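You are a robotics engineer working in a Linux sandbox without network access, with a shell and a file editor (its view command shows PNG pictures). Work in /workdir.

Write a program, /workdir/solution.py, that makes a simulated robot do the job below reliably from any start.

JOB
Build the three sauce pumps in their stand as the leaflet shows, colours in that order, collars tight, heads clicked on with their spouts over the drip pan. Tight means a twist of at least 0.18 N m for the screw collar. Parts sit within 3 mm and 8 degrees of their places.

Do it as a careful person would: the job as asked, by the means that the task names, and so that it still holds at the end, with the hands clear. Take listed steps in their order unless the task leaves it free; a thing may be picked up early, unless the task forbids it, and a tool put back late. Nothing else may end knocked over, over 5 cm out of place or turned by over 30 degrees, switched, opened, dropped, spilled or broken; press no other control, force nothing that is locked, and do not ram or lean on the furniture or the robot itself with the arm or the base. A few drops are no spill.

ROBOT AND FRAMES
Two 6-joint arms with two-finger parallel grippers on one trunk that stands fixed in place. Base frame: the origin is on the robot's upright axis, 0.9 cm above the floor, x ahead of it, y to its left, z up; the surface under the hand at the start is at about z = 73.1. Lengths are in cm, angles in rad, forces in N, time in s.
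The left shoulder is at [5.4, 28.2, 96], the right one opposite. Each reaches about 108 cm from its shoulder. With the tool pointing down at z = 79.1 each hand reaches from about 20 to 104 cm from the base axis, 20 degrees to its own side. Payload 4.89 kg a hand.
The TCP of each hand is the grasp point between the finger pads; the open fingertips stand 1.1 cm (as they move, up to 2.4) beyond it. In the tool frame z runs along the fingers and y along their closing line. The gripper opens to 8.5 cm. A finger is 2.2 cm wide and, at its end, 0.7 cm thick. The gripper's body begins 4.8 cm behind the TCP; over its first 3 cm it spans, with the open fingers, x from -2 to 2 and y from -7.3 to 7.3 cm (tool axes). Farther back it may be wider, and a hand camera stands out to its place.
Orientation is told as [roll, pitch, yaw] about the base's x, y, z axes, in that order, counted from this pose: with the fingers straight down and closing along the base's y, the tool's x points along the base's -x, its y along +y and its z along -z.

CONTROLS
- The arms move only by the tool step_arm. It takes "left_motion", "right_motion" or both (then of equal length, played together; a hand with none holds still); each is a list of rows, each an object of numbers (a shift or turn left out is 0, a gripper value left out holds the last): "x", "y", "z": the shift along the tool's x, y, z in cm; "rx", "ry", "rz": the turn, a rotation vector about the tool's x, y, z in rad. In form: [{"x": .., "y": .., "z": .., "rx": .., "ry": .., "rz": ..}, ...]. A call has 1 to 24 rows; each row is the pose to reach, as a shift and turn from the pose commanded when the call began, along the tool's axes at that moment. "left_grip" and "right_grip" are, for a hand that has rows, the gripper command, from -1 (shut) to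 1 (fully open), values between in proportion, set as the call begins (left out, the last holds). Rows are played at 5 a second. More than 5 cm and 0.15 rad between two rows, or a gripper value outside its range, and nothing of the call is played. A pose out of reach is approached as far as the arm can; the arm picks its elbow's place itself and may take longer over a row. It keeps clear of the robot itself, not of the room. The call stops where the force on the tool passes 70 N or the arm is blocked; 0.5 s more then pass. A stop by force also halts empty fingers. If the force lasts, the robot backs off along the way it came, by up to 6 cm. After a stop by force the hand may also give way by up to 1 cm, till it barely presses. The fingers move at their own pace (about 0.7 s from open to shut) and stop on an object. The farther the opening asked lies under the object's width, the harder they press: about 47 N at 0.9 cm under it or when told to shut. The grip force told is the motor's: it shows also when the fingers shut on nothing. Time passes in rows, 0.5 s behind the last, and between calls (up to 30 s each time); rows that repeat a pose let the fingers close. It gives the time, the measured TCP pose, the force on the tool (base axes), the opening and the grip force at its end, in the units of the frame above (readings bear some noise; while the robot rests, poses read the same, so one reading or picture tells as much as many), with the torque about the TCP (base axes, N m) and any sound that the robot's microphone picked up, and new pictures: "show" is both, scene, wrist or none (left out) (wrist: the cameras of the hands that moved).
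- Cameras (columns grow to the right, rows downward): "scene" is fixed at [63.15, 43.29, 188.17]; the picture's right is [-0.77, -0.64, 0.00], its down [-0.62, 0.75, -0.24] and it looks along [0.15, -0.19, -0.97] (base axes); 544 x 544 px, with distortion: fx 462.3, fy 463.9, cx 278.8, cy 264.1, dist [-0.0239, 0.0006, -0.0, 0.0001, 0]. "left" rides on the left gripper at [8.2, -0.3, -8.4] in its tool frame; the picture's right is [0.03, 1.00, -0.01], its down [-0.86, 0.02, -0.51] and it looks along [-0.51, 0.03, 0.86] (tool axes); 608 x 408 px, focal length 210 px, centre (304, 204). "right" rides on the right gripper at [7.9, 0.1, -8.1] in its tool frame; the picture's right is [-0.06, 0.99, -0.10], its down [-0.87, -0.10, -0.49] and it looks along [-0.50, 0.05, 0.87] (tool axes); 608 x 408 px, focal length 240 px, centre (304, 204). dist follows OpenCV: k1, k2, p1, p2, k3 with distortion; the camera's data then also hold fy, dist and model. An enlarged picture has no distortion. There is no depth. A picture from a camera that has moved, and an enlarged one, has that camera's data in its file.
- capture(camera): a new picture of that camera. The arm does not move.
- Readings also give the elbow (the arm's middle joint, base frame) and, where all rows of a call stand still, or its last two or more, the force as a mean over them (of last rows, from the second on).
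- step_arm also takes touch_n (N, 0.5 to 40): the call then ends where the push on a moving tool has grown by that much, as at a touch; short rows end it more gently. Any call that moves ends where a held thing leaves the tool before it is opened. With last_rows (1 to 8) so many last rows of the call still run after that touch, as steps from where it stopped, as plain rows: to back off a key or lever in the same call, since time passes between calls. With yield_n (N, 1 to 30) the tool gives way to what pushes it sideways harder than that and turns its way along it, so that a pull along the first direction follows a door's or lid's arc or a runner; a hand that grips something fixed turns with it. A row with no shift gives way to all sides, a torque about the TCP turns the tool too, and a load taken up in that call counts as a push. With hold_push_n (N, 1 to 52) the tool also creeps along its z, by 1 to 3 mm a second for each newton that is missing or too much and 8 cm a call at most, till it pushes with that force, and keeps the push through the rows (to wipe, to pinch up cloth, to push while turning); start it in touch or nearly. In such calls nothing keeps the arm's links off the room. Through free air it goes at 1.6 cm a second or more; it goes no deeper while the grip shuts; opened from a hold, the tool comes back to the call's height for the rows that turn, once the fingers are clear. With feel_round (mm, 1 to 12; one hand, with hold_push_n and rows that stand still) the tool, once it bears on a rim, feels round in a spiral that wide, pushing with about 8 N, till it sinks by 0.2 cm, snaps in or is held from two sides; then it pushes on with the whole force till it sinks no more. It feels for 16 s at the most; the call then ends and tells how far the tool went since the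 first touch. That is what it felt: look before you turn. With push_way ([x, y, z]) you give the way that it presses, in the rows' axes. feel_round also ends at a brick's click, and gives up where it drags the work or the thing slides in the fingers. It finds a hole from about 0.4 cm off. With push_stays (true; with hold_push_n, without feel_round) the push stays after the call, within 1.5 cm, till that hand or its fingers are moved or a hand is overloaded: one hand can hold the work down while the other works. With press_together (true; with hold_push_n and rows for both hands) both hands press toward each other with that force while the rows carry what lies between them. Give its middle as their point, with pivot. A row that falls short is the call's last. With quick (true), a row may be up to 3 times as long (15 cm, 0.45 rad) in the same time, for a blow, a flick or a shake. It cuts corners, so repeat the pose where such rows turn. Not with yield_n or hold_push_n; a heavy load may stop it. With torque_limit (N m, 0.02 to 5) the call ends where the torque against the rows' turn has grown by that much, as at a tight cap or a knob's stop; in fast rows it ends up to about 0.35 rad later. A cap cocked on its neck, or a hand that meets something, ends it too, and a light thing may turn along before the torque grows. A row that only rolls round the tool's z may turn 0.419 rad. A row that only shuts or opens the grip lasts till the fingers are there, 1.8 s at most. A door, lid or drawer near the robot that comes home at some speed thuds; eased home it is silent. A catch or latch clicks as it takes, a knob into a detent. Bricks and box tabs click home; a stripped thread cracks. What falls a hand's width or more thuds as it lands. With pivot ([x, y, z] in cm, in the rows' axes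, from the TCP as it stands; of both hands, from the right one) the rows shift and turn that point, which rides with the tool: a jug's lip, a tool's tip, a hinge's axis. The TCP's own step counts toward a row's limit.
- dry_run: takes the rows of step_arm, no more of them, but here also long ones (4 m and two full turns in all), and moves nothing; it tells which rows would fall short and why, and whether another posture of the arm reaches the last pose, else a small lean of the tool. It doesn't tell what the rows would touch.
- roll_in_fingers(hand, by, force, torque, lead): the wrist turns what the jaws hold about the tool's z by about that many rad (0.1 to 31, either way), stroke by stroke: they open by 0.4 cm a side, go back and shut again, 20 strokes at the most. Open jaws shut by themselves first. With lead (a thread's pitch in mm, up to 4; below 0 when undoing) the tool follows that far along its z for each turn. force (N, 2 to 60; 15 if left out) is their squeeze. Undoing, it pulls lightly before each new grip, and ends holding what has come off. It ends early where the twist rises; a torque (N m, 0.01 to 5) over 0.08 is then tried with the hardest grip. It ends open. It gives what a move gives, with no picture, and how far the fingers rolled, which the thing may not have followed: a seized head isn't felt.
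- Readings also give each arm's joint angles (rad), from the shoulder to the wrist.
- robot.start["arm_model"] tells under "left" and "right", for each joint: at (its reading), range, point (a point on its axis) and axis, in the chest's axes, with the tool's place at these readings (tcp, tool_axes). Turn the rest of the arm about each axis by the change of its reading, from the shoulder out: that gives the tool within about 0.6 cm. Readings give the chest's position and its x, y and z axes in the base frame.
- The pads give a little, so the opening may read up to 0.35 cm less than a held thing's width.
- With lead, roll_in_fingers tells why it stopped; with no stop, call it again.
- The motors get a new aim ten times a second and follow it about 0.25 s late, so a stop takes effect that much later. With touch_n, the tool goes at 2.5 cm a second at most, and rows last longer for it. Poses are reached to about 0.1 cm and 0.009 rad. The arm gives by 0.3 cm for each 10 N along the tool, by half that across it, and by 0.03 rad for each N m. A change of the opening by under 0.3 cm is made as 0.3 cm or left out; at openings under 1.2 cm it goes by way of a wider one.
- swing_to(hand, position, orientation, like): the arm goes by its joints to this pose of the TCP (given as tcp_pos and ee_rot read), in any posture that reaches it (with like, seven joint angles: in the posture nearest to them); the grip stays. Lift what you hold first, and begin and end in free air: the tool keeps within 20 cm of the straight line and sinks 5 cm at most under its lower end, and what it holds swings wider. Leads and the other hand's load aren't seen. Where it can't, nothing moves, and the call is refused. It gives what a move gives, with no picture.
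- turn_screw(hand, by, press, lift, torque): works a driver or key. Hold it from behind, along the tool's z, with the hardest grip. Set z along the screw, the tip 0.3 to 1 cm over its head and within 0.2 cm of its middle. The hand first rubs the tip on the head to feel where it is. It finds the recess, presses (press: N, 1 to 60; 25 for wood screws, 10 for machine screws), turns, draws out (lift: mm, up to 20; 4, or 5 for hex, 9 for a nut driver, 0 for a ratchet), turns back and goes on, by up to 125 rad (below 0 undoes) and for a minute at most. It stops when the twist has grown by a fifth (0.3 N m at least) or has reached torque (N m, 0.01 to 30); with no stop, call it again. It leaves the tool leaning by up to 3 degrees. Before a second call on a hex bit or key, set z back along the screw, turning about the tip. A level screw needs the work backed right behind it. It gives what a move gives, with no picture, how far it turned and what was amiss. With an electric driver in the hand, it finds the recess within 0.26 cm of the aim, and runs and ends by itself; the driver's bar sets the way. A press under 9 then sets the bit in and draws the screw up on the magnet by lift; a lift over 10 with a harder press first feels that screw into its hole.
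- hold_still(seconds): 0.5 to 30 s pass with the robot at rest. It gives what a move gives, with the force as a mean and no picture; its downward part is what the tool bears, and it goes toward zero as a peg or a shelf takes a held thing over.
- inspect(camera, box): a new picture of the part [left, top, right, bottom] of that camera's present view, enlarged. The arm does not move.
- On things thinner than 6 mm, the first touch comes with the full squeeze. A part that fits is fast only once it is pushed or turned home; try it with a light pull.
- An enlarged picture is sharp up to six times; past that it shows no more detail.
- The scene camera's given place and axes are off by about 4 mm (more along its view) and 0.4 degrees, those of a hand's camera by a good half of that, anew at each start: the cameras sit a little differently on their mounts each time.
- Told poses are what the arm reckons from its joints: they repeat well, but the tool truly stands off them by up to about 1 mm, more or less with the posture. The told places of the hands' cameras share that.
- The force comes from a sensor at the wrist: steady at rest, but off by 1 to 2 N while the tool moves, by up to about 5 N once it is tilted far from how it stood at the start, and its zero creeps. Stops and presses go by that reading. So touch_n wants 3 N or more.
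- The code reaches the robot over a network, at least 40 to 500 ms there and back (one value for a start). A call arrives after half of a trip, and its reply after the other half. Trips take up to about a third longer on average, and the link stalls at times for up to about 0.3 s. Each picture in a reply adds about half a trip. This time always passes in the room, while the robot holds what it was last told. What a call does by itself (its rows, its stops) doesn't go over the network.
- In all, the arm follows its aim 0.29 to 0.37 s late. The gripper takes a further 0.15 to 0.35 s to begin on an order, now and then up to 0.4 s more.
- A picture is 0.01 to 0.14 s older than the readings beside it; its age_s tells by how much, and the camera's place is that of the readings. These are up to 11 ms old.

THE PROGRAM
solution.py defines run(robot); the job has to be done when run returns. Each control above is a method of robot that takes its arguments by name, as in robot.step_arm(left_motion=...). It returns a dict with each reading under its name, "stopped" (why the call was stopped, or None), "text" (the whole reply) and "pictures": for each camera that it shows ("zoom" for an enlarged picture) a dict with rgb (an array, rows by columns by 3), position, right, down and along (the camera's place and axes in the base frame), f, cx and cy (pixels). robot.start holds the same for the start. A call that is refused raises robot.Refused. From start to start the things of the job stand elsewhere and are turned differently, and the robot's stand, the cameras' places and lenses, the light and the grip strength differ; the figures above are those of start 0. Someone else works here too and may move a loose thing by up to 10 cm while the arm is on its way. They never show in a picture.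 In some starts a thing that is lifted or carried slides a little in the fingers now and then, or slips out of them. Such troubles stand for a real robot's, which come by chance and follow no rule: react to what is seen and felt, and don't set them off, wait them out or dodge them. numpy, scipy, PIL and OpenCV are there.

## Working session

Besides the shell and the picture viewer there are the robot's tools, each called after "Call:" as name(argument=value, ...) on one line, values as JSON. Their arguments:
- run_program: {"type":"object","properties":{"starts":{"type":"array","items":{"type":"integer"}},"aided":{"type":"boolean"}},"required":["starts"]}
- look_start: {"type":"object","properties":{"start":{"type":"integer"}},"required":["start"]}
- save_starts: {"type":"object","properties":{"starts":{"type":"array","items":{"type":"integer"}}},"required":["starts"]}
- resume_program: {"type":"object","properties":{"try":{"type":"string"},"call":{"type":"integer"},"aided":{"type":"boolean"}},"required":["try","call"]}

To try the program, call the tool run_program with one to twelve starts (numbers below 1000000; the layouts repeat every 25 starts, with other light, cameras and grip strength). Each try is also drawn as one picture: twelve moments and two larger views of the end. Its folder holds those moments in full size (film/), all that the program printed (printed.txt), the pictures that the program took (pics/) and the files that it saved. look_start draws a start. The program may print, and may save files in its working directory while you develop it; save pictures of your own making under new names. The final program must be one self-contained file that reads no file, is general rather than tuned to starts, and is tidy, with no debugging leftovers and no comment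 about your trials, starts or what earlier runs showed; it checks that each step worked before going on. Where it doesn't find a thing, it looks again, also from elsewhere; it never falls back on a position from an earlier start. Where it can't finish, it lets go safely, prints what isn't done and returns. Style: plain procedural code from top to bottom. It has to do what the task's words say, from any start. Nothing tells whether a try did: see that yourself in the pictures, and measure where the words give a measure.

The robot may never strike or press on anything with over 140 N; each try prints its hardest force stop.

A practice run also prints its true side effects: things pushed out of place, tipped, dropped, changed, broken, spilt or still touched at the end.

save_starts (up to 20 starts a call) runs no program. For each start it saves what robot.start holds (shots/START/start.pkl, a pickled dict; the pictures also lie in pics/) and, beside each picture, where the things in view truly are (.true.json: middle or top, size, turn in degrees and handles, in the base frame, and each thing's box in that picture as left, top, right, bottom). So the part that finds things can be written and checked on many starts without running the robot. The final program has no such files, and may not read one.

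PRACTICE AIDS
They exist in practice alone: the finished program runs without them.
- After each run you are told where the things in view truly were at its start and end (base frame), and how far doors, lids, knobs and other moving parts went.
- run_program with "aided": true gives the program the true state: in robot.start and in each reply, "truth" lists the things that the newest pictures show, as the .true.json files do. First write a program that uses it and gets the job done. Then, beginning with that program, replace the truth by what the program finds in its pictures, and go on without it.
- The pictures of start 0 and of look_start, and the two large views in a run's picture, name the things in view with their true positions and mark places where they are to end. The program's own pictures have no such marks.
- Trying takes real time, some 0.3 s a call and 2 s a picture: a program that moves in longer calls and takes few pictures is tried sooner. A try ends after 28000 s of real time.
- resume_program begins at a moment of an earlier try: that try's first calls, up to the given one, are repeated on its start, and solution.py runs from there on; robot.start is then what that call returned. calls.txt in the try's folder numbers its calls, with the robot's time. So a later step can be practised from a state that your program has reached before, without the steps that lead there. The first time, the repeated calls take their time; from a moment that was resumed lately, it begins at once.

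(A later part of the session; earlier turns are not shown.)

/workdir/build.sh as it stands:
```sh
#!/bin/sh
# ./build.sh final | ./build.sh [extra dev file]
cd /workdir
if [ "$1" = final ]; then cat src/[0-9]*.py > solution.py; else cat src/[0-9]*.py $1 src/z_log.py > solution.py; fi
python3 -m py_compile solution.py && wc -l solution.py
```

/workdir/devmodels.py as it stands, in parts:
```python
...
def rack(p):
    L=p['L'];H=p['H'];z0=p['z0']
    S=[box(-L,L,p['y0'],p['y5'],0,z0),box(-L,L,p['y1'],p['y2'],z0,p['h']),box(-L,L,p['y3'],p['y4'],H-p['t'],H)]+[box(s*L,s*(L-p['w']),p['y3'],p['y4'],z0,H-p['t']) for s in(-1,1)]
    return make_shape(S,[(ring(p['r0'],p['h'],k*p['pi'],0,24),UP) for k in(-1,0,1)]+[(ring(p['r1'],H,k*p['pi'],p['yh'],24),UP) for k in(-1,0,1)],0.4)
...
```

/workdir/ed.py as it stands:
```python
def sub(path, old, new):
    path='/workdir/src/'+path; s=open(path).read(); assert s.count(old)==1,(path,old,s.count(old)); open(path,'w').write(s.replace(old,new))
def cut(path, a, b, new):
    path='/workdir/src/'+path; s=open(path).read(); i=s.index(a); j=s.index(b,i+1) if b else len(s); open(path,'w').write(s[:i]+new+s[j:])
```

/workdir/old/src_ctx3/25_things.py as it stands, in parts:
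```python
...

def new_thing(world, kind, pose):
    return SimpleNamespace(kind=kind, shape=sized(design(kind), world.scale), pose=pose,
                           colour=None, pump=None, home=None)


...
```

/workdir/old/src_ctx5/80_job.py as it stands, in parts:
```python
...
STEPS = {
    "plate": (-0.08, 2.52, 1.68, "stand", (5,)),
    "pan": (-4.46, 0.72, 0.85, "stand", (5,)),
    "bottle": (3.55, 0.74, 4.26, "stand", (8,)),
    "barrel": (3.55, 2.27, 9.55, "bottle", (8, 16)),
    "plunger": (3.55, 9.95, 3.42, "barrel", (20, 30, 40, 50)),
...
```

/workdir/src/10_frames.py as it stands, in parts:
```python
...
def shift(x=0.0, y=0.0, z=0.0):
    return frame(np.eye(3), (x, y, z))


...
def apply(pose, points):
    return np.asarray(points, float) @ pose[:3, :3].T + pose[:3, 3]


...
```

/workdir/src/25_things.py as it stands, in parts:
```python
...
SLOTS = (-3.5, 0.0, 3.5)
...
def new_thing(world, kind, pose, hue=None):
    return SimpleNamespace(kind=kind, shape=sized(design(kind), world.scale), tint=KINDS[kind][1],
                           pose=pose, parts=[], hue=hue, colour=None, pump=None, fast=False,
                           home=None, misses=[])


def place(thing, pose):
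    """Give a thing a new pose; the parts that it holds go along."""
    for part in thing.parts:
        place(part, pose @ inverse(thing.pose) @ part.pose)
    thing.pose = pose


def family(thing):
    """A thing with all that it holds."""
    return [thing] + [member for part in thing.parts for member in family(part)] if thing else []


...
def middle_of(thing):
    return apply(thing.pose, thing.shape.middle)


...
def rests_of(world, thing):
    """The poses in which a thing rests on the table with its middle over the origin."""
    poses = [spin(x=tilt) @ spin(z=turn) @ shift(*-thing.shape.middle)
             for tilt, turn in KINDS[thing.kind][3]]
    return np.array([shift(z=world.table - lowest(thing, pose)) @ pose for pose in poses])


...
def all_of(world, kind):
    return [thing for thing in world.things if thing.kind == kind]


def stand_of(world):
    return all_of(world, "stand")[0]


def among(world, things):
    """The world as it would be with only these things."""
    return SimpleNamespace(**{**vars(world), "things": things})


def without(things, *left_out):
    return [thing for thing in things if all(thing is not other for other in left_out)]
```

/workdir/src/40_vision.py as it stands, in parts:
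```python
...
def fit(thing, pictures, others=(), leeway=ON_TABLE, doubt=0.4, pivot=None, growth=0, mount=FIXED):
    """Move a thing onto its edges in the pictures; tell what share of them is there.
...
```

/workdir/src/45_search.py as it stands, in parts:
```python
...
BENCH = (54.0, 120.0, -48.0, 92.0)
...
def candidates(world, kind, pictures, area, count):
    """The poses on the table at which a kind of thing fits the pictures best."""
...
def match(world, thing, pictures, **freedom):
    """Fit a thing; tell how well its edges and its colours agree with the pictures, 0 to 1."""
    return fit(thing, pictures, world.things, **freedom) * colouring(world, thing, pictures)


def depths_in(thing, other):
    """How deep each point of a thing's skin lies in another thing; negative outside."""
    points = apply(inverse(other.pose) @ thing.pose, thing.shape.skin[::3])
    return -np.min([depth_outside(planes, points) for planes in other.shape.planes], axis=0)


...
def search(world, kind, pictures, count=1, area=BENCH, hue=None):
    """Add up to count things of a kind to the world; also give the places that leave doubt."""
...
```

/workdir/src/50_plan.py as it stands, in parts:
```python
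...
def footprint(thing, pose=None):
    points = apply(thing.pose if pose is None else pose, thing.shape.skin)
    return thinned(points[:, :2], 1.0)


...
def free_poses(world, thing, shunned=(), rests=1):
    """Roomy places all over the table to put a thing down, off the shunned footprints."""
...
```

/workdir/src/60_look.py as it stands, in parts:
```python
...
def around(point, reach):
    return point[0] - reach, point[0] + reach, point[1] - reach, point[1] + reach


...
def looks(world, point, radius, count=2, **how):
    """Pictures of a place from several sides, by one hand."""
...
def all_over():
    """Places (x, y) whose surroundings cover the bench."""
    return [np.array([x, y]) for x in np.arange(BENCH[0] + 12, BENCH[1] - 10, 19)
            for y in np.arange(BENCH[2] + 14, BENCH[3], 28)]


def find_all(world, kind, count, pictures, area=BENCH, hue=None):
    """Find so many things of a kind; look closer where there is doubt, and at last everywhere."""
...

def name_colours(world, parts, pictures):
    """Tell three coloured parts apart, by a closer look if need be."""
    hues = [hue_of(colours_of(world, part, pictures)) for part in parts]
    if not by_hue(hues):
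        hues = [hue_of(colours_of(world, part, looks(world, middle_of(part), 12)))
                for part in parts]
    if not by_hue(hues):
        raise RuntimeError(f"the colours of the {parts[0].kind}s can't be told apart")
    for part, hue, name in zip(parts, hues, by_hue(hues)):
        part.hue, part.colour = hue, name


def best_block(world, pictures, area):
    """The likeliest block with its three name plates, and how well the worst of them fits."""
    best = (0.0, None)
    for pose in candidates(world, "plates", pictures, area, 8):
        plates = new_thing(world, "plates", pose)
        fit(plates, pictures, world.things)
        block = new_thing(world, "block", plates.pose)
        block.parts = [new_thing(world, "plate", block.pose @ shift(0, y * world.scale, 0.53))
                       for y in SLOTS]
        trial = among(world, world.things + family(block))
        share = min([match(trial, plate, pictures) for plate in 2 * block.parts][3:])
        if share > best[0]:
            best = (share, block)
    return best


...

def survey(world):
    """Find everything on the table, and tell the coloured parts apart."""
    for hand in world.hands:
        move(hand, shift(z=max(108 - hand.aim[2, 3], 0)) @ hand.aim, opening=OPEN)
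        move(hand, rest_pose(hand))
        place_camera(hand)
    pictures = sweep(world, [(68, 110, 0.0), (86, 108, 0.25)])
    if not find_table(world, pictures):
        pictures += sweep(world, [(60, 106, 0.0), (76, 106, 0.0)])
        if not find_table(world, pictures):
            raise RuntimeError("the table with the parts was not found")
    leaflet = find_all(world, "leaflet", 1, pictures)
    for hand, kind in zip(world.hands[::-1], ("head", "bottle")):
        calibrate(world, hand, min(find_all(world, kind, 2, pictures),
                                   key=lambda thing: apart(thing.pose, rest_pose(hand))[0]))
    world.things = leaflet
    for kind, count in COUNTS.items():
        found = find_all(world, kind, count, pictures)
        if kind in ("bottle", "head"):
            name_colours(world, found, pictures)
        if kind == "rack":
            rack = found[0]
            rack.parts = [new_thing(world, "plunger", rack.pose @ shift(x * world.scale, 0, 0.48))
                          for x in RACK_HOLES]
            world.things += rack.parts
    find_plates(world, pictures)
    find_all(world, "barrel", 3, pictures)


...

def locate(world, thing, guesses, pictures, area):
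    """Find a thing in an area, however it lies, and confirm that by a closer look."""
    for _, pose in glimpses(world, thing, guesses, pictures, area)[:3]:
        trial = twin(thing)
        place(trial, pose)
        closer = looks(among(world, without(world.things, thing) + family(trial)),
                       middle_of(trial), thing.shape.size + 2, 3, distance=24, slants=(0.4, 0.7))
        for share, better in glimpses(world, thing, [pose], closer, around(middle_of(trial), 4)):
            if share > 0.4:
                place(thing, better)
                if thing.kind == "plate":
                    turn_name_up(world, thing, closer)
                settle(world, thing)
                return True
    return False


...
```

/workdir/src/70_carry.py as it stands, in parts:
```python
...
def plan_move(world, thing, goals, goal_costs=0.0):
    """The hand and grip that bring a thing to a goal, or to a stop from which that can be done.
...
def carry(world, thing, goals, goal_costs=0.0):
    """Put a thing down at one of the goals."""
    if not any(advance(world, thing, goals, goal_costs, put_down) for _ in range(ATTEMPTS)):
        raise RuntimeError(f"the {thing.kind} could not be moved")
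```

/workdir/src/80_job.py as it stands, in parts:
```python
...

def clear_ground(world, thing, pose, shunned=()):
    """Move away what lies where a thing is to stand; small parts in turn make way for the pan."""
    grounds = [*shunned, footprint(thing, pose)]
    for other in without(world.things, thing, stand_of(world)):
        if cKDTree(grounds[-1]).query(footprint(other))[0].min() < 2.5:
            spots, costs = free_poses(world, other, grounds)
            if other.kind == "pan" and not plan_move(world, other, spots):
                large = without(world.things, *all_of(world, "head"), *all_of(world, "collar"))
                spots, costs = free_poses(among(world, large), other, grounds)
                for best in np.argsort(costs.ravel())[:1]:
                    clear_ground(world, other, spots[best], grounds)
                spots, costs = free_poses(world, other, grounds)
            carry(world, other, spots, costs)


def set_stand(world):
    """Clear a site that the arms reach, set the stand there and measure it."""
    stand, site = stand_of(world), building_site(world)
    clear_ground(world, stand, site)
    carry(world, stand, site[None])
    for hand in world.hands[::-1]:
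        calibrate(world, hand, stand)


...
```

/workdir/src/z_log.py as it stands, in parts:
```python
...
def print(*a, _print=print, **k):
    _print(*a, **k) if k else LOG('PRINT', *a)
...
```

View /workdir/tmp/a.png

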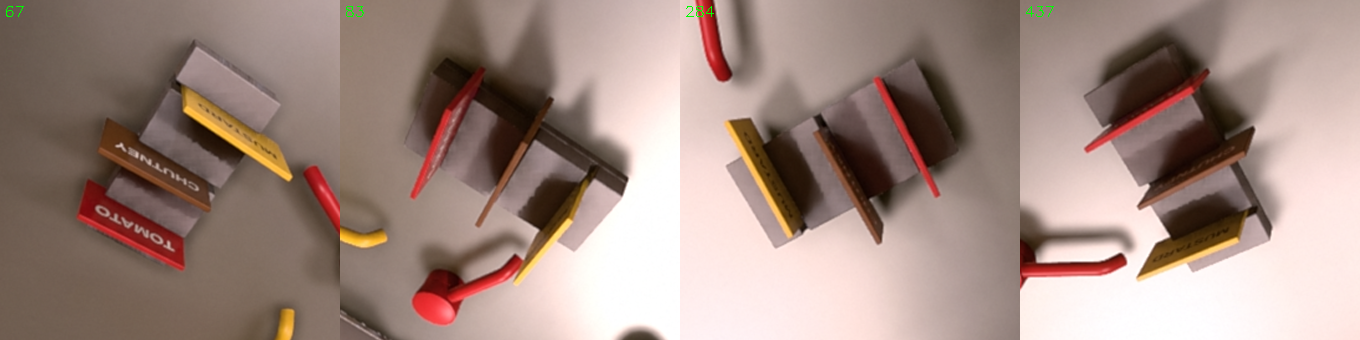

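```bash
cd /workdir; python3 - <<'EOF'
import cv2, numpy as np
ims=[]
for n in (277,286,294):
    im=cv2.imread(f'runs/034_start22/pics/{n}_zoom.png')
    im=cv2.resize(im,(456,306),interpolation=cv2.INTER_AREA); cv2.putText(im,str(n),(5,20),0,.6,(0,255,0),2); ims.append(im)
cv2.imwrite('tmp/a.png',np.hstack(ims))
EOF
cat runs/034_start22/pics/277_zoom.json; echo; sed -n '232,256p' runs/034_start22/calls.txt | awk '{printf "%s@%s:%s ", $1,$2,substr($4,1,4)} END{print ""}'; cat src/50_plan.py
```

```text
{"position": [96.28, 40.03, 84.81], "right": [0.0076, 0.9941, -0.1086], "down": [0.093, 0.1074, 0.9898], "along": [0.9956, -0.0176, -0.0916], "f": 414.7, "cx": 283.1, "cy": 299.2, "age_s": 0.018}
232@673.5:step 233@675.8:step 234@678.5:step 235@680.1:step 236@683.9:step 237@683.9:insp 238@686.5:step 239@689.9:step 240@692.6:step 241@694.2:step 242@695.8:step 243@698.0:step 244@699.7:step 245@702.0:step 246@702.1:insp 247@707.5:step 248@707.5:insp 249@713.2:step 250@715.6:step 251@715.7:insp 252@723.6:step 253@723.6:insp 254@729.2:step 255@731.9:step 256@732.0:insp 


# ----------------------------------------------------------------------------
# Planning: grips, free spots and ways through the air
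# ----------------------------------------------------------------------------

APPROACH = 6.0
NEAR = 97.0
MAKESHIFT = 3
ROUND, FINE = range(0, 360, 15), range(0, 360, 6)
TILTS, SIDEWAYS = range(-135, 136, 15), range(24, 157, 6)


def swivel(line, tilt, sink=0.0):
    """Turn the closing line from y about z, and then tilt the tool about it; in degrees."""
    return spin(z=math.radians(line)) @ shift(x=-sink) @ spin(y=math.radians(tilt))


def full(centre, width, bite, lines, tilts=TILTS, cost=0.0):
    """Holds in which the fingertips reach past a centre by bite."""
    return centre, width, cost, [swivel(line, tilt) @ DOWN @ shift(z=bite)
                                 for line in lines for tilt in tilts]


def shallow(centre, width, depth, lines=FINE, tilts=SIDEWAYS, cost=MAKESHIFT):
    """Holds from the side, in which the pads' corners pass the centre's z axis by depth only."""
    return centre, width, cost, [
        swivel(line, tilt, depth - 0.5) @ shift(0.6 * np.sign(90 - tilt), 0, -0.5) @ DOWN @ roll
        for roll in turns(2) for line in lines for tilt in tilts]


@cache
def holds():
    """The ways to hold each kind. Makeshift ones are for what lies far off, cramped or fallen."""
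    return {
        "stand": [full(shift(0, 3.55, 4.0), 6.8, 1.1, (0, 180), TILTS[8:11]),
                  full(shift(0, 0.45, 4.0), 0.6, 0.9, (0, 180), cost=1),
                  *(full(shift(x, 2.9, 3.6), 2.44, 1.5, (90, 270), cost=2) for x in (-4, 4))],
        "rack": [full(shift(0, 6, 9.9) @ spin(x=lean), 5.0, 1.8, (0, 180), cost=5 * abs(lean))
                 for lean in (-0.25, 0, 0.25)],
        "plate": [full(shift(z=3.5), 6.0, 0.65, (90, 270)),
                  full(shift(z=3.8), 6.0, 0.6, (90, 270), cost=1),
                  shallow(shift(z=3.6), 6.0, 0.07, (90, 270), (30, 45, 60), 2),
                  shallow(shift(z=2.1), 6.0, 0.07, (90, 270)),
                  shallow(shift(z=2.1) @ spin(y=math.pi / 2), 4.2, 0.07, (90, 270)),
                  *(full(shift(x, 0, z), 0.3, 0.3, (0, 180), ROUND, MAKESHIFT + 1)
                    for x in (-2.3, 2.3) for z in (0.7, 3.5))],
        "pan": [full(shift(z=1.4), 5.24, 0.8, (0, 180)),
                *(full(shift(x, 0, 1.4), 5.24, 0.6, (0, 180), cost=MAKESHIFT)
                  for x in (-7, -3.5, 3.5, 7)),
                *(full(shift(x, y, 1.8), 0.2, 0.4, (0, 180), [0], 2 + abs(x))
                  for x in (-4, 0, 4) for y in (-2.52, 2.52))],
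        "bottle": [full(shift(z=8.0), 5.38, 1.1, ROUND[::6]),
                   full(shift(z=10.6), 3.14, 0.7, ROUND[::2], TILTS[5:14], 1.5),
                   *(shallow(shift(z=z), 5.38, -0.5, ROUND[::6]) for z in (2, 5))],
        "barrel": [full(shift(z=11.3), 2.1, 0.8, ROUND, TILTS[3:16]),
                   full(shift(z=8.0), 2.1, 0.6, ROUND, [*TILTS[:7], *TILTS[12:]]),
                   full(shift(z=11.1), 2.1, 0.45, FINE, range(-90, 91, 6), MAKESHIFT),
                   *(shallow(shift(z=z), 0.75, 0.35) for z in (0.8, 2.8, 4.6)),
                   *(shallow(shift(z=z), 2.1, 0.4) for z in (7.4, 10.9)),
                   shallow(shift(z=9.7), 3.12, 0.4)],
        "plunger": [full(shift(z=6.5), 1.2, 1.0, ROUND[::2]),
                    shallow(shift(z=6.3), 1.2, 0.43, FINE, (30, 45, 60), 2),
                    *(shallow(shift(z=z), 1.2, 0.2) for z in (3.3, 6.9)),
                    shallow(shift(z=0.6), 1.44, 0.1)],
        "collar": [full(shift(z=1.1), 4.16, 0.6, ROUND[::2]),
                   full(shift(z=0.9), 4.16, 0.4, ROUND, ROUND, MAKESHIFT),
                   full(shift(z=2.7), 2.96, 0.3, ROUND, TILTS[4:15], MAKESHIFT)],
        "head": [full(shift(z=1.7), 3.1, 0.9, range(50, 131, 10)),
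                 full(shift(z=1.7), 3.1, 0.9, range(230, 311, 10), cost=0.5),
                 *(full(shift(z=1.9), 3.1, 0.3, range(side + 50, side + 131, 10), FINE, MAKESHIFT)
                   for side in (0, 180)),
                 *(shallow(shift(z=z), width, 0.1, (28, 34, 40, 140, 146, 152))
                   for z, width in ((0.7, 2.96), (1.9, 3.1))),
                 *(shallow(shift(0, -y, 1.74) @ spin(x=math.pi / 2), 0.86, 0.4, cost=MAKESHIFT + 1)
                   for y in (3.5, 5.8))],
    }


@cache
def clean_holds(kind):
    """The holds of a kind, without those in which a pad would close on a flange or a spout."""
    kept = []
    for centre, width, cost, tools in holds()[kind]:
        tools, points = np.array(tools), apply(inverse(centre), design(kind).skin)
        if kind in ("barrel", "collar", "head"):
            x, y, z = np.moveaxis((points - tools[:, None, :3, 3]) @ tools[:, :3, :3], -1, 0)
            under_pad = np.hypot(np.maximum(np.abs(x) - 0.6, 0), np.maximum(z + 0.5, 0)) < 0.47
            tools = tools[~(under_pad & (np.abs(y) > width / 2 + 0.13)).any(axis=1)]
        kept.append((centre, width, cost, tools))
    return kept


def grips_of(thing, limit=np.inf):
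    """The ways to hold a thing that cost less than a limit, with the tool's pose in its frame."""
    scale, grips = thing.shape.scale, []
    for centre, width, cost, tools in clean_holds(thing.kind):
        width *= scale
        poses = frame(centre[:3, :3], scale * centre[:3, 3]) @ tools @ shift(z=-fingertip(width))
        grips += [SimpleNamespace(pose=pose, width=width, cost=cost,
                                  opening=width + (1 if cost < MAKESHIFT else 0.6))
                  for pose in poses if cost < limit]
    return grips


def obstacles(things):
    return cKDTree(np.concatenate([np.empty((0, 3))]
                                  + [apply(thing.pose, thing.shape.skin) for thing in things]))


def gaps(world, tree, centres, radii, enough):
    """The room around each ball, up to enough."""
    room = np.minimum(centres[..., 2] - world.table - radii, enough)
    for radius in np.unique(radii):
        alike = radii == radius
        nearest = tree.query(centres[:, alike], distance_upper_bound=radius + enough)[0]
        room[:, alike] = np.minimum(room[:, alike], nearest - radius)
    return room


def clearance(world, tree, hand, poses, balls, enough=2.5):
    """For each tool pose, the least room around the fingers and around the rest of the arm."""
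    joints = posture(hand, poses).joints
    links = np.concatenate([np.linspace(joints[:, k], joints[:, k + 1], count, axis=1)[:, 1:]
                            for k, count in enumerate((6, 3, 3))], axis=1)
    centres = balls[:, :3] @ poses[:, :3, :3].transpose(0, 2, 1) + poses[:, None, :3, 3]
    radii = np.concatenate([balls[:, 3], np.full(links.shape[1], 6.5)])
    room = gaps(world, tree, np.concatenate([centres, links], axis=1), radii, enough)
    return room[:, radii < 1].min(axis=1), room[:, radii >= 1].min(axis=1)


def effort(hand, poses):
    """What it costs an arm to hold each tool pose; endless where it can't."""
    held = posture(hand, poses)
    tilt = np.arccos(np.clip(-poses[..., 2, 2], -1, 1))
    cost = (1.5 * tilt ** 2 + 0.05 * held.angles[..., 3] ** 2
            + 0.5 * ramp(held.stretch, 77, 81) + 20 * ramp(held.stretch, 80.5, 81.4) ** 0.5)
    return np.where(held.reached & (tilt < 1.2), cost, np.inf)


def grip_costs(world, grips, poses, tree=None):
    """The cost of each (pose of a thing, hand, grip), of taking or leaving the thing there."""
    if len(poses) > 1 and len(poses) * len(grips) > 12000:
        return np.concatenate([grip_costs(world, grips, half, tree)
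                               for half in np.array_split(poses, 2)])
    tools = np.asarray(poses)[:, None] @ np.array([grip.pose for grip in grips])
    openings = np.array([grip.opening for grip in grips])
    costs = []
    for hand in world.hands:
        cost = effort(hand, tools) + [grip.cost for grip in grips]
        cost[~posture(hand, shift(z=APPROACH) @ tools).reached] = np.inf
        cost[~posture(hand, tools @ shift(z=-APPROACH)).reached] = np.inf
        for opening in np.unique(openings) if tree else ():
            for back, shut in ((0, 0), (0, 1), (0.4 * APPROACH, 0), (APPROACH, 0)):
                tried = np.isfinite(cost) & (openings == opening)
                fingers, rest = clearance(world, tree, hand, tools[tried] @ shift(z=-back),
                                          gripper_balls(opening - shut), 1.5)
                crowding = 0.4 * ramp(fingers, 0.8, 0) ** 2 + 0.4 * ramp(rest, 1.5, 0)
                cost[tried] += np.where((fingers > 0.06) & (rest > 0.2), crowding, np.inf)
        costs.append(cost)
    return np.stack(costs, axis=1)


def footprint(thing, pose=None):
    points = apply(thing.pose if pose is None else pose, thing.shape.skin)
    return thinned(points[:, :2], 1.0)


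def table_border(world):
    """The lines round the things on the table, with some more room to the left and right."""
    points = np.concatenate([footprint(thing) for thing in world.things])
    wider = np.concatenate([points + (0, 8), points - (0, 8)])
    wider = wider[np.abs(wider[:, 1] - points[:, 1].mean()) < 55]
    return ConvexHull(np.concatenate([points, wider])).equations


def inside_table(world, points):
    """How far points (x, y) lie inside the known part of the table."""
    return -(points @ world.border[:, :2].T + world.border[:, 2]).max(axis=-1)


def free_poses(world, thing, shunned=(), rests=1):
    """Roomy places all over the table to put a thing down, off the shunned footprints."""
    others = without(world.things, *family(thing))
    taken = cKDTree(np.concatenate([*map(footprint, others), *shunned,
                                    *(footprint(other, other.home) for other in others)]))
    spots = np.mgrid[BENCH[0]:NEAR:2, BENCH[2]:BENCH[3]:2].reshape(2, -1).T
    poses, costs = [], []
    for way in rests_of(world, thing)[:rests]:
        for rest in turns(12) @ way:
            covered = spots[:, None] + footprint(thing, rest)
            room = taken.query(covered, distance_upper_bound=8)[0].min(axis=1)
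            margin = inside_table(world, covered).min(axis=1)
            cost = (2 * ramp(room, 8, 0) ** 2 + ramp(margin, 6, 0)
                    + 0.02 * np.linalg.norm(spots - middle_of(thing)[:2], axis=1))
            order = [k for k in np.argsort(cost) if room[k] > 1.5 and margin[k] > 0]
            cells = np.unique((spots[order] / 16).round(), axis=0, return_index=True)[1]
            poses += [shift(*spots[order[k]]) @ rest for k in cells]
            costs += [cost[order[k]] for k in cells]
    return np.reshape(poses, (-1, 4, 4)), np.reshape(costs, (-1, 1, 1))


def within_reach(hand, pose):
    """A pose, drawn in toward the shoulder as far as the arm needs."""
    inward = unit(SHOULDER[:2] * (1, hand.side) - pose[:2, 3])
    while posture(hand, pose).stretch > 80.8:
        pose = shift(*0.5 * inward) @ pose
    return pose


def detour(world, hand, goal):
    """How far aside to carry a load at half way, so that it passes over bare table."""
    start, end = middle_of(hand.load)[:2], apply(goal @ hand.hold, hand.load.shape.middle)[:2]
    offsets = np.mgrid[-24:25:2, -24:25:2].reshape(2, -1).T
    bends = (start + end) / 2 + offsets
    ways = np.concatenate([np.linspace(start, bends, 25), np.linspace(bends, end, 25)])
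    taken = cKDTree(np.concatenate([*map(footprint, without(world.things, *family(hand.load)))]))
    far = np.linalg.norm(ways - SHOULDER[:2] * (1, hand.side), axis=-1)
    risks = (1 + 4 * ramp(taken.query(ways)[0], 6, 1) + 8 * ramp(far, 84, 92)
             + 16 * ramp(inside_table(world, ways), 13, 0) ** 2)
    costs = (risks[1:] * np.linalg.norm(np.diff(ways, axis=0), axis=-1)).sum(axis=0)
    return offsets[np.argmin(costs + 0.1 * np.linalg.norm(offsets, axis=1))]


def travel(world, hand, goal, opening=None):
    """Go to a pose through the air: an empty hand well above everything, a load low and slowly."""
    balls = gripper_balls(max(hand.opening, opening or 0))
    passage = [hand.aim] + between(hand, hand.aim, goal, 2.0 if hand.load else 4.0)
    floors = [max(world.table + 16, min(hand.aim[2, 3], goal[2, 3]))] * len(passage)
    if hand.load:
        points = thinned(apply(hand.hold, hand.load.shape.skin), 1.2)
        balls = np.concatenate([balls, np.column_stack([points, np.full(len(points), 0.4)])])
        aside = detour(world, hand, goal)
        passage = [shift(*aside * (1 - abs(part))) @ pose
                   for part, pose in zip(np.linspace(-1, 1, len(passage)), passage)]
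        floors = [pose[2, 3] + world.table + 2.5 - lowest(hand.load, pose @ hand.hold)
                  for pose in passage]
    tree = obstacles(without(world.things, *family(hand.load)))
    levels = []
    for pose, floor in zip(passage, floors):
        tried = np.array([shift(z=floor - pose[2, 3] + rise) @ pose for rise in range(26)])
        room = np.min(clearance(world, tree, hand, tried, balls, 1.6), axis=0)
        levels.append(floor + 1 + max(np.flatnonzero(room < 1.5), default=-1))
    levels[0], levels[-1] = max(levels[0], hand.aim[2, 3]), max(levels[-1], goal[2, 3])
    places = np.array(passage)[:, :2, 3]
    spans = np.linalg.norm(places - places[:, None], axis=-1)
    levels = (levels - (4 if hand.load else 0.7) * np.maximum(spans - 4.2, 0)).max(axis=1)
    stops = [hand.aim, *(within_reach(hand, shift(z=level - pose[2, 3]) @ pose)
                         for pose, level in zip(passage, levels)), goal]
    path = [pose for one, two in zip(stops, stops[1:]) if max(apart(one, two)) > 0.001
            for pose in between(hand, one, two, 3.5 if hand.load else 4.9)]
    if not play(hand, path + [goal] * 2, opening):
        raise Mishap(f"the {hand.name} arm was stopped: {hand.reply['stopped']}")


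def rest_pose(hand):
    return shift(48, 50 * hand.side, 110) @ DOWN


def take_turn(world, hand):
    """Get the other hand out of this one's way."""
    for other in without(world.hands, hand):
        if apart(other.aim, rest_pose(other))[0] > 1:
            travel(world, other, rest_pose(other))
```

View /workdir/tmp/a.png

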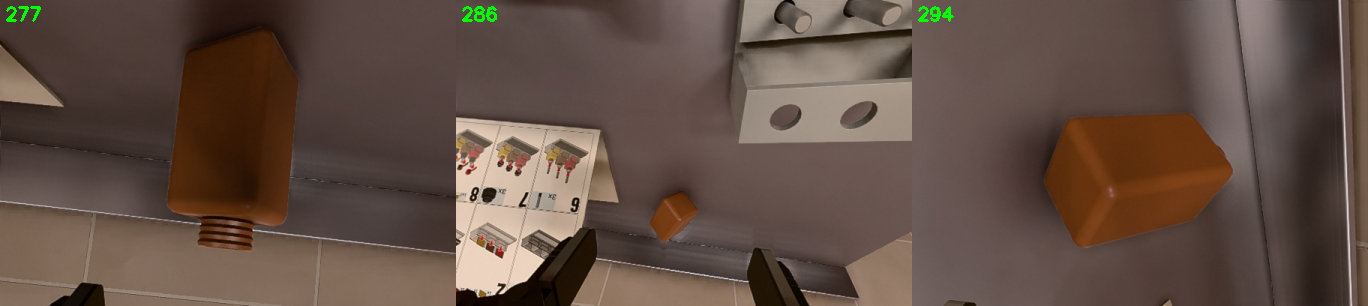

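```bash
cd /workdir; sed -n '/^# How far/,$p;/^FIXED/,$p' src/40_vision.py | awk '!s[NR]++' | uniq | head -150; grep -n "hue\b" src/60_look.py src/45_search.py src/25_things.py src/80_job.py src/70_carry.py | cut -c1-150; ls shots | tr '\n' ' '; cat dev.py | head -60; cat sim.py | head -50
```

```text
# How far a fit may shift (cm) and turn (rad) something along and about x, y, z.
FIXED = (0, 0, 0, 0, 0, 0)
ON_TABLE = (1.0, 1.0, 0.02, 0.002, 0.002, 0.3)
LOOSE = (1.0, 1.0, 0.1, 0.03, 0.03, 0.3)
UPRIGHT = (1.0, 1.0, 0.5, 0, 0, 0.2)
IN_FINGERS = (0.15, 0.03, 0.15, 0.01, 0.04, 0.02)
TURNED = (0, 0, 0, 0, 0, 0.15)
IN_PLACE = (0.3, 0.3, 0.03, 0, 0, 0.01)
SEATED = (0.15, 0.15, 0.3, 0.003, 0.003, 0.1)
FREE = (0.5, 0.5, 0.5, 0.05, 0.05, 0.1)
ON_BRACKET = (0.02, 0.02, 0.02, 0.006, 0.006, 0.006)

def camera_of(picture):
    return picture.tool @ picture.hand.mount

def pixels_of(picture, seen):
    """The pixels of points that are given in the camera's frame."""
    return seen[..., :2] / np.maximum(seen[..., 2:], 0.3) * picture.f + picture.centre

def sample(image, pixels):
    """The values of an image at an array (rows, columns, 2) of pixels; 0 outside it."""
    return cv2.remap(image, pixels.astype(np.float32), None, cv2.INTER_LINEAR)

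def blot(mask, pixels):
    cv2.fillConvexPoly(mask, cv2.convexHull(pixels.round().astype(np.int32)), 0)

def ramp(values, low, high):
    return np.clip((values - low) / (high - low), 0, 1)

def tinted(colours, tint):
    """How well colours, told against the grey around, go with a tint: 0 to 1."""
    red, blue, light = colours[..., 0], colours[..., 2], colours.max(axis=-1)
    warmth = (red - blue) / (red + 0.5)
    pale = ramp(warmth, 0.36, 0.22)
    return {"vivid": ramp(warmth, 0.14, 0.3), "black": pale * ramp(light, 0.7, 0.4),
            "grey": pale * ramp(light, 0.2, 0.45), "white": ramp(colours.min(axis=-1), 0.9, 1.3),
            "any": 1 + 0 * red}[tint]

def make_picture(hand, shot):
    """A picture with its slopes, its colours against the grey around, and its free part."""
    picture = SimpleNamespace(hand=hand, tool=hand.tool, f=shot["f"], rgb=shot["rgb"],
                              centre=np.array([shot["cx"], shot["cy"]], np.float32) - 0.5)
    tip, half = fingertip(hand.opening), hand.opening / 2
    hiding = [box(-2.2, 2.2, -4, 4, -7.5, -5.9)]
    for sign in SIGNS:
        hiding += [box(-1.15, 1.15, sign * (half - 0.04), sign * (half + 0.85), -3, tip + 0.05),
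                   box(-0.9, 0.9, sign * half, sign * (half + 1.6), -3, tip - 0.4),
                   box(-1.6, 1.6, sign * (half + 0.1), sign * (half + 3.3), -5, tip - 3.7),
                   box(-2.1, 2.1, sign * half, sign * (half + 3.3), -7, tip - 4.6)
                   + box(-2.1, 2.1, sign * 0.5, sign * 4, -7.5, -7)]
    picture.free = np.ones(shot["rgb"].shape[:2], np.float32)
    for corners in hiding:
        blot(picture.free, pixels_of(picture, apply(inverse(hand.mount), corners)))
    smooth = cv2.GaussianBlur(shot["rgb"].astype(np.float32), (0, 0), 0.9)
    values = smooth[picture.free > 0][::7]
    plain = values[(values.min(axis=1) > 0.55 * values.max(axis=1)) & (values.max(axis=1) > 60)]
    picture.colours = smooth / (np.median(plain if len(plain) > 500 else values, axis=0) + 1)
    picture.slopes = [cv2.Sobel(smooth, cv2.CV_32F, *order, scale=1 / 8)
                      for order in ((1, 0), (0, 1))]
    return picture

def edges_in_view(thing, picture, others):
    """The edge points of a thing that a picture should show."""
    camera = camera_of(picture)
    index, rim = outline(thing.shape, apply(inverse(thing.pose), camera[:3, 3]))
    points = apply(thing.pose, thing.shape.at[index])
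    seen = apply(inverse(camera), points)
    pixels = pixels_of(picture, seen)
    ways = pixels_of(picture, seen + thing.shape.way[index] @ thing.pose[:3, :3].T
                     @ camera[:3, :3]) - pixels
    margin = np.minimum(pixels, picture.free.shape[::-1] - pixels).min(axis=1)
    shown = (sample(picture.free, pixels[None])[0] > 0.99) & (seen[:, 2] > 2) & (margin > 7)
    sights = unit(points - camera[:3, 3])
    for other in others:
        passing = np.linalg.norm(np.cross(middle_of(other) - camera[:3, 3], sights), axis=1)
        near = np.flatnonzero(shown & (passing < other.shape.size))
        if other is not thing and len(near):
            into = inverse(other.pose)
            shown[near] = ~crossings(other.shape, apply(into, (points - 0.15 * sights)[near]),
                                     apply(into, camera[:3, 3]))[0]
    normals = unit(ways[:, ::-1] * (-1, 1))
    across = np.column_stack([normals, -(normals * seen[:, :2]).sum(axis=1) / seen[:, 2]])
    outward = (thing.shape.one + thing.shape.two)[index] @ thing.pose[:3, :3].T @ camera[:3, :3]
    across *= np.copysign(1, (across * outward).sum(axis=1, keepdims=True))
    weights = np.minimum(np.linalg.norm(ways, axis=1), 10) * np.where(rim, 0.1, 0.04)
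    return SimpleNamespace(points=points[shown], pixels=pixels[shown], normals=across[shown, :2],
                           across=across[shown] @ camera[:3, :3].T, weights=weights[shown],
                           grain=seen[shown, 2] / picture.f, rim=rim[shown])

def edges_nearby(picture, view, reach, tint):
    """Offsets (cm) and strengths of the picture's edges across each edge point of a view."""
    reach = int(np.clip(reach / np.median(view.grain), 4, 45))
    steps = np.arange(-reach, reach + 1.0)
    pixels = view.pixels[:, None] + steps[:, None] * view.normals[:, None]
    slope_x, slope_y = (sample(slopes, pixels) for slopes in picture.slopes)
    x, y = view.normals.T[..., None, None]
    across = np.linalg.norm(slope_x * x + slope_y * y, axis=2)
    along = np.linalg.norm(slope_y * x - slope_x * y, axis=2)[:, 1:-1]
    left, here, right = across[:, :-2], across[:, 1:-1], across[:, 2:]
    peak = (here > left) & (here >= right) & (here > 2 * along)
    offsets = steps[1:-1] + peak * (left - right) / np.minimum(2 * (left + right) - 4 * here, -1e-6)
    strengths = peak * sample(picture.free, pixels)[:, 1:-1] * here ** 2 / (here ** 2 + 25)
    if tint in ("vivid", "black"):
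        inside = sample(picture.colours, pixels[:, 1:-1] - 2.5 * view.normals[:, None])
        strengths *= 1 - 0.9 * view.rim[:, None] * (1 - tinted(inside, tint)) ** 2
    best = np.argsort(-strengths, axis=1)[:, :5]
    return (np.take_along_axis(offsets, best, 1) * view.grain[:, None],
            np.take_along_axis(strengths, best, 1))

def levers(view, pivot):
    """How far each edge point moves across its edge for a shift and turn in a pivot's axes."""
    return np.hstack([view.across @ pivot[:3, :3],
                      np.cross(view.points - pivot[:3, 3], view.across) @ pivot[:3, :3]])

def share_of(found, weights, normals):
    """The share of edges that is found; less if the thing could slide along all of those."""
    share = found @ weights / (weights.sum() + 2)
    expected = (normals.T * weights) @ normals + 0.3 * np.eye(3)
    present = (normals.T * weights * found) @ normals + 0.3 * share * np.eye(3)
    least = np.linalg.eigvals(np.linalg.solve(expected, present)).real.min()
    return float(share * ramp(least / (share + 1e-6), 0.18, 0.52))

def fit(thing, pictures, others=(), leeway=ON_TABLE, doubt=0.4, pivot=None, growth=0, mount=FIXED):
    """Move a thing onto its edges in the pictures; tell what share of them is there.

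    doubt is how far off it may be. Its size may change by growth, and the camera's place on
    the hand by mount. The thing moves in the axes of pivot, or else in the base's.
    """
    stiffness = 1 / (np.array([*leeway, growth, *mount]) + 1e-6) ** 2
    moved = np.zeros(13)
    for spread in [*np.geomspace(doubt, 0.02, 6), 0.015]:
        axes = shift(*middle_of(thing)) if pivot is None else pivot
        rows = []
        for picture in pictures:
            view = edges_in_view(thing, picture, others)
            if len(view.points) > 3:
                swell = (view.across * (view.points - thing.pose[:3, 3])).sum(axis=1)
                rows.append((np.column_stack([levers(view, axes), swell,
                                              -levers(view, picture.tool)]),
                             *edges_nearby(picture, view, 3 * spread, thing.tint),
                             view.weights, view.grain))
        if not rows:
            return 0.0
        effects, offsets, strengths, weights, grain = map(np.concatenate, zip(*rows))
        blur = np.hypot(spread, 0.8 * grain)
        step = np.zeros(13)
        for _ in range(6):
            misses = (offsets - (effects @ step)[:, None]) / blur[:, None]
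            shares = strengths * np.exp(-0.5 * misses ** 2)
            shares /= shares.sum(axis=1, keepdims=True) + 0.15
src/60_look.py:129:def find_all(world, kind, count, pictures, area=BENCH, hue=None):
src/60_look.py:131:    found, hunches = search(world, kind, pictures, count, area, hue)
src/60_look.py:137:            found += search(world, kind, closer, count - len(found), around(point, 18), hue)[0]
src/60_look.py:146:    if not by_hue(hues):
src/60_look.py:149:    if not by_hue(hues):
src/60_look.py:151:    for part, hue, name in zip(parts, hues, by_hue(hues)):
src/60_look.py:152:        part.hue, part.colour = hue, name
src/60_look.py:230:            order = weights.min() > 0 and by_hue(hues)
src/45_search.py:195:    """The hue of the vivid ones among colours: about 0 for red and 1 for yellow."""
src/45_search.py:206:    if thing.hue is not None and not abs(hue_of(colours) - thing.hue) < 0.22:
src/45_search.py:239:def search(world, kind, pictures, count=1, area=BENCH, hue=None):
src/45_search.py:241:    trials = [new_thing(world, kind, pose, hue)
src/45_search.py:258:def by_hue(hues):
src/25_things.py:143:def new_thing(world, kind, pose, hue=None):
src/25_things.py:145:                           pose=pose, parts=[], hue=hue, colour=None, pump=None, fast=False,
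0 1 10 11 12 2 3 4 5 6 7 8 9 # loads the sources for offline work
import pickle,glob,json,time,mont
for f in sorted(glob.glob('/workdir/src/[0-9]*.py')): exec(compile(open(f).read(),f,'exec'))
np.set_printoptions(suppress=True,linewidth=200)
def told(p): return frame(Rotation.from_matrix(np.stack([p['right'],p['down'],p['along']],1)).as_matrix(),p['position'])
def load(run,tags=None):
    P=pickle.load(open(f'/workdir/runs/{run}/pics.pkl','rb')); hands={}; out=[]
    for p in P:
        if p['hand']=='scene' or tags and p['tag'] not in tags: continue
        h=hands.setdefault(p['hand'],SimpleNamespace(name=p['hand'],mount=inverse(p['tool'])@told(p)))
        h.tool=p['tool']; h.opening=p['w']; q=make_picture(h,p); q.tag=p['tag']; q.w=p['w']; q.raw=p; out.append(q)
    return out,hands
def overlay(pic,things,others=(),k=1,gamma=1,r=10):
    im=(255*(pic.rgb/255.)**gamma).astype(np.uint8); im[pic.free==0]=im[pic.free==0]*0.7+(0,0,70)
    im=cv2.resize(im,None,fx=k,fy=k,interpolation=cv2.INTER_CUBIC)
    for t in things:
        v=edges_in_view(t,pic,others)
        for (x,y),rim in zip((v.pixels+.5)*k-.5,v.rim): cv2.circle(im,(int(round(x*16)),int(round(y*16))),r,(0,255,0) if rim else (0,160,255),-1,cv2.LINE_AA,4)
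    return im
import ov
from PIL import Image
def replay(run):
    """recorded fits of a run, and a getter for its pictures"""
    F=ov.files(run); R=[r for r in pickle.load(open(f'/workdir/runs/{run}/raw.pkl','rb')) if 'fit' in r]
    def pics(calls,mount=None):
        H={}; out=[]
        for c in calls:
            f,r=F[c]; h=H.setdefault(r['hand'],SimpleNamespace(name=r['hand'],mount=r['mount'] if mount is None else mount))
            h.tool=r['tool']; h.opening=r['w']; q=make_picture(h,dict(r,rgb=np.array(Image.open(f).convert('RGB')))); q.call=c; q.w=r['w']; out.append(q)
        return out
    return R,pics,F
def rebuild(r):
    kind=r['fit'].rstrip('RBY'); w=SimpleNamespace(scale=r['scale'])
    return new_thing(w,kind,r['before']),[new_thing(w,k,p) for k,p in r['others']]
# planner-only simulation on stored or shuffled layouts
from dev import *
import dev, sys
G=vars(dev); MR=make_room
def world_of(k):
    table,scale,T=pickle.load(open(f'tmp/world{k}.pkl','rb'))
    hands=[SimpleNamespace(name=n,side=s,load=None,opening=8.5) for n,s in (('left',1),('right',-1))]
    for h in hands: h.aim=h.tool=rest_pose(h)
    w=SimpleNamespace(hands=hands,things=[],table=table,scale=scale,order=['red','brown','yellow'])
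    for kind,pose,col in T:
        t=new_thing(w,kind,pose); t.colour=col; w.things.append(t)
    return w
def draw(w,tag='',k=3):
    im=np.full((75*k,145*k,3),255,np.uint8)
    px=lambda p:np.stack([(95-p[:,1])*k,(125-p[:,0])*k],1).round().astype(int)
    for x in (57,80,100): cv2.line(im,*px(np.array([[x,95],[x,-50]])),(220,220,220))
    for y in (0,50): cv2.line(im,*px(np.array([[50,y],[125,y]])),(220,220,220))
    for t in w.things:
        c=dict(pan=(0,0,0),stand=(200,100,0),head=(0,0,255),bottle=(0,140,255),barrel=(0,160,0),collar=(0,0,0)).get(t.kind,(140,140,140))
        for p in px(footprint(t)): cv2.circle(im,p,1,c,-1)
    cv2.putText(im,str(tag),(5,15),0,.5,(0,0,0)); return im
def shuffle(w,seed):
    """new places for the small parts, like the task's own"""
    r=np.random.default_rng(seed); S=all_of(w,'stand')[0]; P=np.concatenate([footprint(t) for t in w.things]); x0=P[:,0].min(); y0=S.pose[1,3]
    L=[t for t in w.things if t.kind in ('bottle','barrel','head','collar')]; rest=without(w.things,*L)
    for t in L:
        tree=cKDTree(np.concatenate([footprint(o) for o in rest]))
        while 1:
            m=middle_of(t); left=t.kind in('bottle','barrel')
            p=shift(r.uniform(x0,110 if t.kind=='barrel' else 104),y0+(r.uniform(5,55) if left else -r.uniform(5,50)))@spin(z=r.uniform(0,6.3))@shift(-m[0],-m[1])@t.pose
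            f=footprint(t,p)
            if tree.query(f)[0].min()>1.5 and f[:,0].min()>x0: break
        t.pose=p; rest.append(t)
def dry(k,seed=0):
    w=world_of(k); log=[]
    if k==8: all_of(w,'leaflet')[0].pose=shift(106,15,w.table+.45)@spin(z=-math.pi/2)
    while len(all_of(w,'barrel'))<3 or len(all_of(w,'bottle'))<3 or len(all_of(w,'collar'))<3:
        R=all_of(w,'rack')[0]; b=all_of(w,'barrel')[0]; m=middle_of(b)
        t=new_thing(w,'barrel',R.pose@shift(1,13,m[2]-w.table)@spin(z=3.0)@spin(x=1.447)@shift(*-b.shape.middle)); w.things.append(t)
    all_of(w,'rack')[0].parts=all_of(w,'plunger'); all_of(w,'block')[0].parts=all_of(w,'plate')
    for kind in('bottle','plate','head'):
        for t,c in zip(all_of(w,kind),np.random.default_rng(k+seed).permutation(w.order)): t.colour=c
    if seed: shuffle(w,seed*100+k)
    w.border=table_border(w)
    def g(world,hand,thing,grip):
        detach(world,thing); hand.load=thing; hand.grip=grip; T=thing.pose@grip.pose; hand.t0=math.degrees(math.acos(min(1,-T[2,2])))
    def tag(hand,goal): return '%s%s%d/%d'%(hand.load.kind[:3],hand.name[0].upper(),hand.t0,math.degrees(math.acos(min(1,-(goal@hand.grip.pose)[2,2])))+.5)+('*%g'%hand.grip.cost if hand.grip.cost else '')
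    def pd(world,hand,goal): log.append('('+tag(hand,goal)+')'); place(hand.load,goal); hand.load=None
    def pi(world,hand,goal): log.append(tag(hand,goal)); place(hand.load,goal); hand.load.fast=True; holder_of(world,hand.load).parts.append(hand.load); hand.load=None
    G.update(grasp=g,lift=lambda *a:None,put_down=pd,put_in=pi,calibrate=lambda *a:None,misplaced=lambda *a:[])
```

```bash
cd /workdir; cat > /tmp/e.py <<'EOF'
from ed import *
cut('60_look.py', 'def find_all(', 'def name_colours(', '''def find_all(world, kind, count, pictures):
    """Find so many things of a kind; look closer where there is doubt, and at last everywhere.

    The closer looks also find a part that leans on something.
    """
    found, hunches = search(world, kind, pictures, count, BENCH)
    hunches += [apply(rack.pose, (0, y, 1)) for rack in all_of(world, "rack") for y in (6, 12)]
    hunches += [np.append(spot, world.table) for spot in all_over()]
    for point in hunches:
        if len(found) < count:
            closer, area = looks(world, point, 15, 3), around(point, 18)
            found += search(world, kind, closer, count - len(found), area)[0]
            part = new_thing(world, kind, shift(*point))
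            if len(found) < count and kind in STEPS and locate(world, part, [], closer, area, 0.55):
                found.append(part)
                world.things.append(part)
    if len(found) < count:
        raise RuntimeError(f"a {kind} was not found")
    return found


''')
cut('60_look.py', 'def best_block(', 'def survey(', '''def slide(world, thing, pictures):
    """Fit a thing that may sit some way off along its own x."""
    rated = []
    for thing.pose in [thing.pose @ shift(x) for x in (0, -1, 1, -2, 2)]:
        rated.append((match(world, thing, pictures), thing.pose))
    thing.pose = max(rated, key=lambda pair: pair[0])[1]


def best_block(world, pictures, area):
    """The likeliest block with its three name plates, and how well the worst of them fits."""
    best = (0.0, None)
    for pose in candidates(world, "plates", pictures, area, 8):
        plates = new_thing(world, "plates", pose)
        fit(plates, pictures, world.things)
        block = new_thing(world, "block", plates.pose)
        block.parts = [new_thing(world, "plate", block.pose @ shift(0, y * world.scale, 0.53))
                       for y in SLOTS]
        trial = among(world, world.things + family(block))
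        for thing in family(block):
            slide(trial, thing, pictures)
        share = min(match(trial, plate, pictures) for plate in block.parts)
        if share > best[0]:
            best = (share, block)
    return best


def find_plates(world, pictures):
    """Find the block with the name plates, and confirm it by a closer look."""
    block = best_block(world, pictures, BENCH)[1]
    for spot in ([block.pose[:2, 3]] * 2 if block else []) + all_over():
        closer = looks(world, np.append(spot, world.table + 3), 12, 3)
        share, block = best_block(world, closer, around(spot, 15))
        if share > 0.42:
            world.things += family(block)
            return name_colours(world, block.parts, closer)
    raise RuntimeError("the name plates were not found")


''')
sub('60_look.py', 'def locate(world, thing, guesses, pictures, area):', 'def locate(world, thing, guesses, pictures, area, enough=0.4):')
sub('60_look.py', '''            if share > 0.4:
                place(thing, better)''', '''            if share > enough:
                place(thing, better)''')
sub('45_search.py', 'def search(world, kind, pictures, count=1, area=BENCH, hue=None):', 'def search(world, kind, pictures, count, area):')
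sub('45_search.py', 'new_thing(world, kind, pose, hue)', 'new_thing(world, kind, pose)')
sub('25_things.py', 'def new_thing(world, kind, pose, hue=None):', 'def new_thing(world, kind, pose):')
sub('25_things.py', 'hue=hue, colour', 'hue=None, colour')
sub('80_job.py', '''def clear_ground(world, thing, pose, shunned=()):
    """Move away what lies where a thing is to stand; small parts in turn make way for the pan."""
    grounds = [*shunned, footprint(thing, pose)]
    for other in without(world.things, thing, stand_of(world)):
''', '''def lay_down_leaners(world, ground):
    """Put on the table, off a piece of ground, each barrel that leans on what is to be moved."""
    props = [thing for thing in world.things if thing.kind in ("stand", "plate", "pan", "bottle")]
    for barrel in all_of(world, "barrel"):
        raised = middle_of(barrel)[2] > world.table + 1.8
        if raised and any(depths_in(barrel, prop).max() > -0.3 for prop in props):
            spots, costs = free_poses(world, barrel, [ground])
            if plan_move(world, barrel, spots, costs):
                carry(world, barrel, spots, costs)


def clear_ground(world, thing, pose, shunned=()):
    """Move away what lies where a thing is to stand; small parts in turn make way for the pan."""
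    grounds = [*shunned, footprint(thing, pose)]
    for other in without(world.things, thing, stand_of(world)):
''')
sub('80_job.py', '''    clear_ground(world, stand, site)
''', '''    lay_down_leaners(world, footprint(stand, site))
    clear_ground(world, stand, site)
''')
EOF
cat ed.py; PYTHONPATH=. python3 /tmp/e.py; grep -n "new_thing(" src/[0-9]*.py | cut -c1-140; ./build.sh; python3 - <<'EOF'
from dev import *
w=SimpleNamespace(scale=.97,table=0); b=new_thing(w,'barrel',None); b.pose=rests_of(w,b)[0]; print(middle_of(b))
EOF
grep -c "^def find_all\|^def name_colours\|^def survey\|^def best_block" src/60_look.py
```

```text
def sub(path, old, new):
    path='/workdir/src/'+path; s=open(path).read(); assert s.count(old)==1,(path,old,s.count(old)); open(path,'w').write(s.replace(old,new))
def cut(path, a, b, new):
    path='/workdir/src/'+path; s=open(path).read(); i=s.index(a); j=s.index(b,i+1) if b else len(s); open(path,'w').write(s[:i]+new+s[j:])
src/25_things.py:143:def new_thing(world, kind, pose):
src/45_search.py:78:    thing = new_thing(world, kind, None)
src/45_search.py:204:                         new_thing(world, "seal", thing.pose), pictures)
src/45_search.py:241:    trials = [new_thing(world, kind, pose)
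src/60_look.py:88:            bottle = new_thing(world, "bottle", pose)
src/60_look.py:141:            part = new_thing(world, kind, shift(*point))
src/60_look.py:174:        plates = new_thing(world, "plates", pose)
src/60_look.py:176:        block = new_thing(world, "block", plates.pose)
src/60_look.py:177:        block.parts = [new_thing(world, "plate", block.pose @ shift(0, y * world.scale, 0.53))
src/60_look.py:222:            rack.parts = [new_thing(world, "plunger", rack.pose @ shift(x * world.scale, 0, 0.48))
2290 solution.py
[0.         0.         1.27948342]
4
```

```bash
cd /workdir; cat > /tmp/e.py <<'EOF'
from ed import *
cut('60_look.py', 'def slide(', 'def find_plates(', '''def slide(world, thing, pictures):
    """Fit a thing that may sit some way off along its own x."""
    start, rated = thing.pose, []
    for x in (0, -1, 1, -2, 2):
        place(thing, start @ shift(x))
        rated.append((match(world, thing, pictures), thing.pose))
    place(thing, max(rated, key=lambda pair: pair[0])[1])


def best_block(world, pictures, area):
    """The likeliest block with its three name plates, and how well the worst of them fits."""
    best = (0.0, None)
    for pose in candidates(world, "plates", pictures, area, 8):
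        row = new_thing(world, "plates", pose)
        fit(row, pictures, world.things)
        block = new_thing(world, "block", row.pose)
        plates = [new_thing(world, "plate", row.pose @ shift(0, y * world.scale, 0.53))
                  for y in SLOTS]
        trial = among(world, [*world.things, *plates, block])
        for thing in (*plates, block):
            slide(trial, thing, pictures)
        share, block.parts = min(match(trial, plate, pictures) for plate in plates), plates
        if share > best[0]:
            best = (share, block)
    return best


''')
EOF
PYTHONPATH=. python3 /tmp/e.py; ./build.sh
```

```text
2291 solution.py
```

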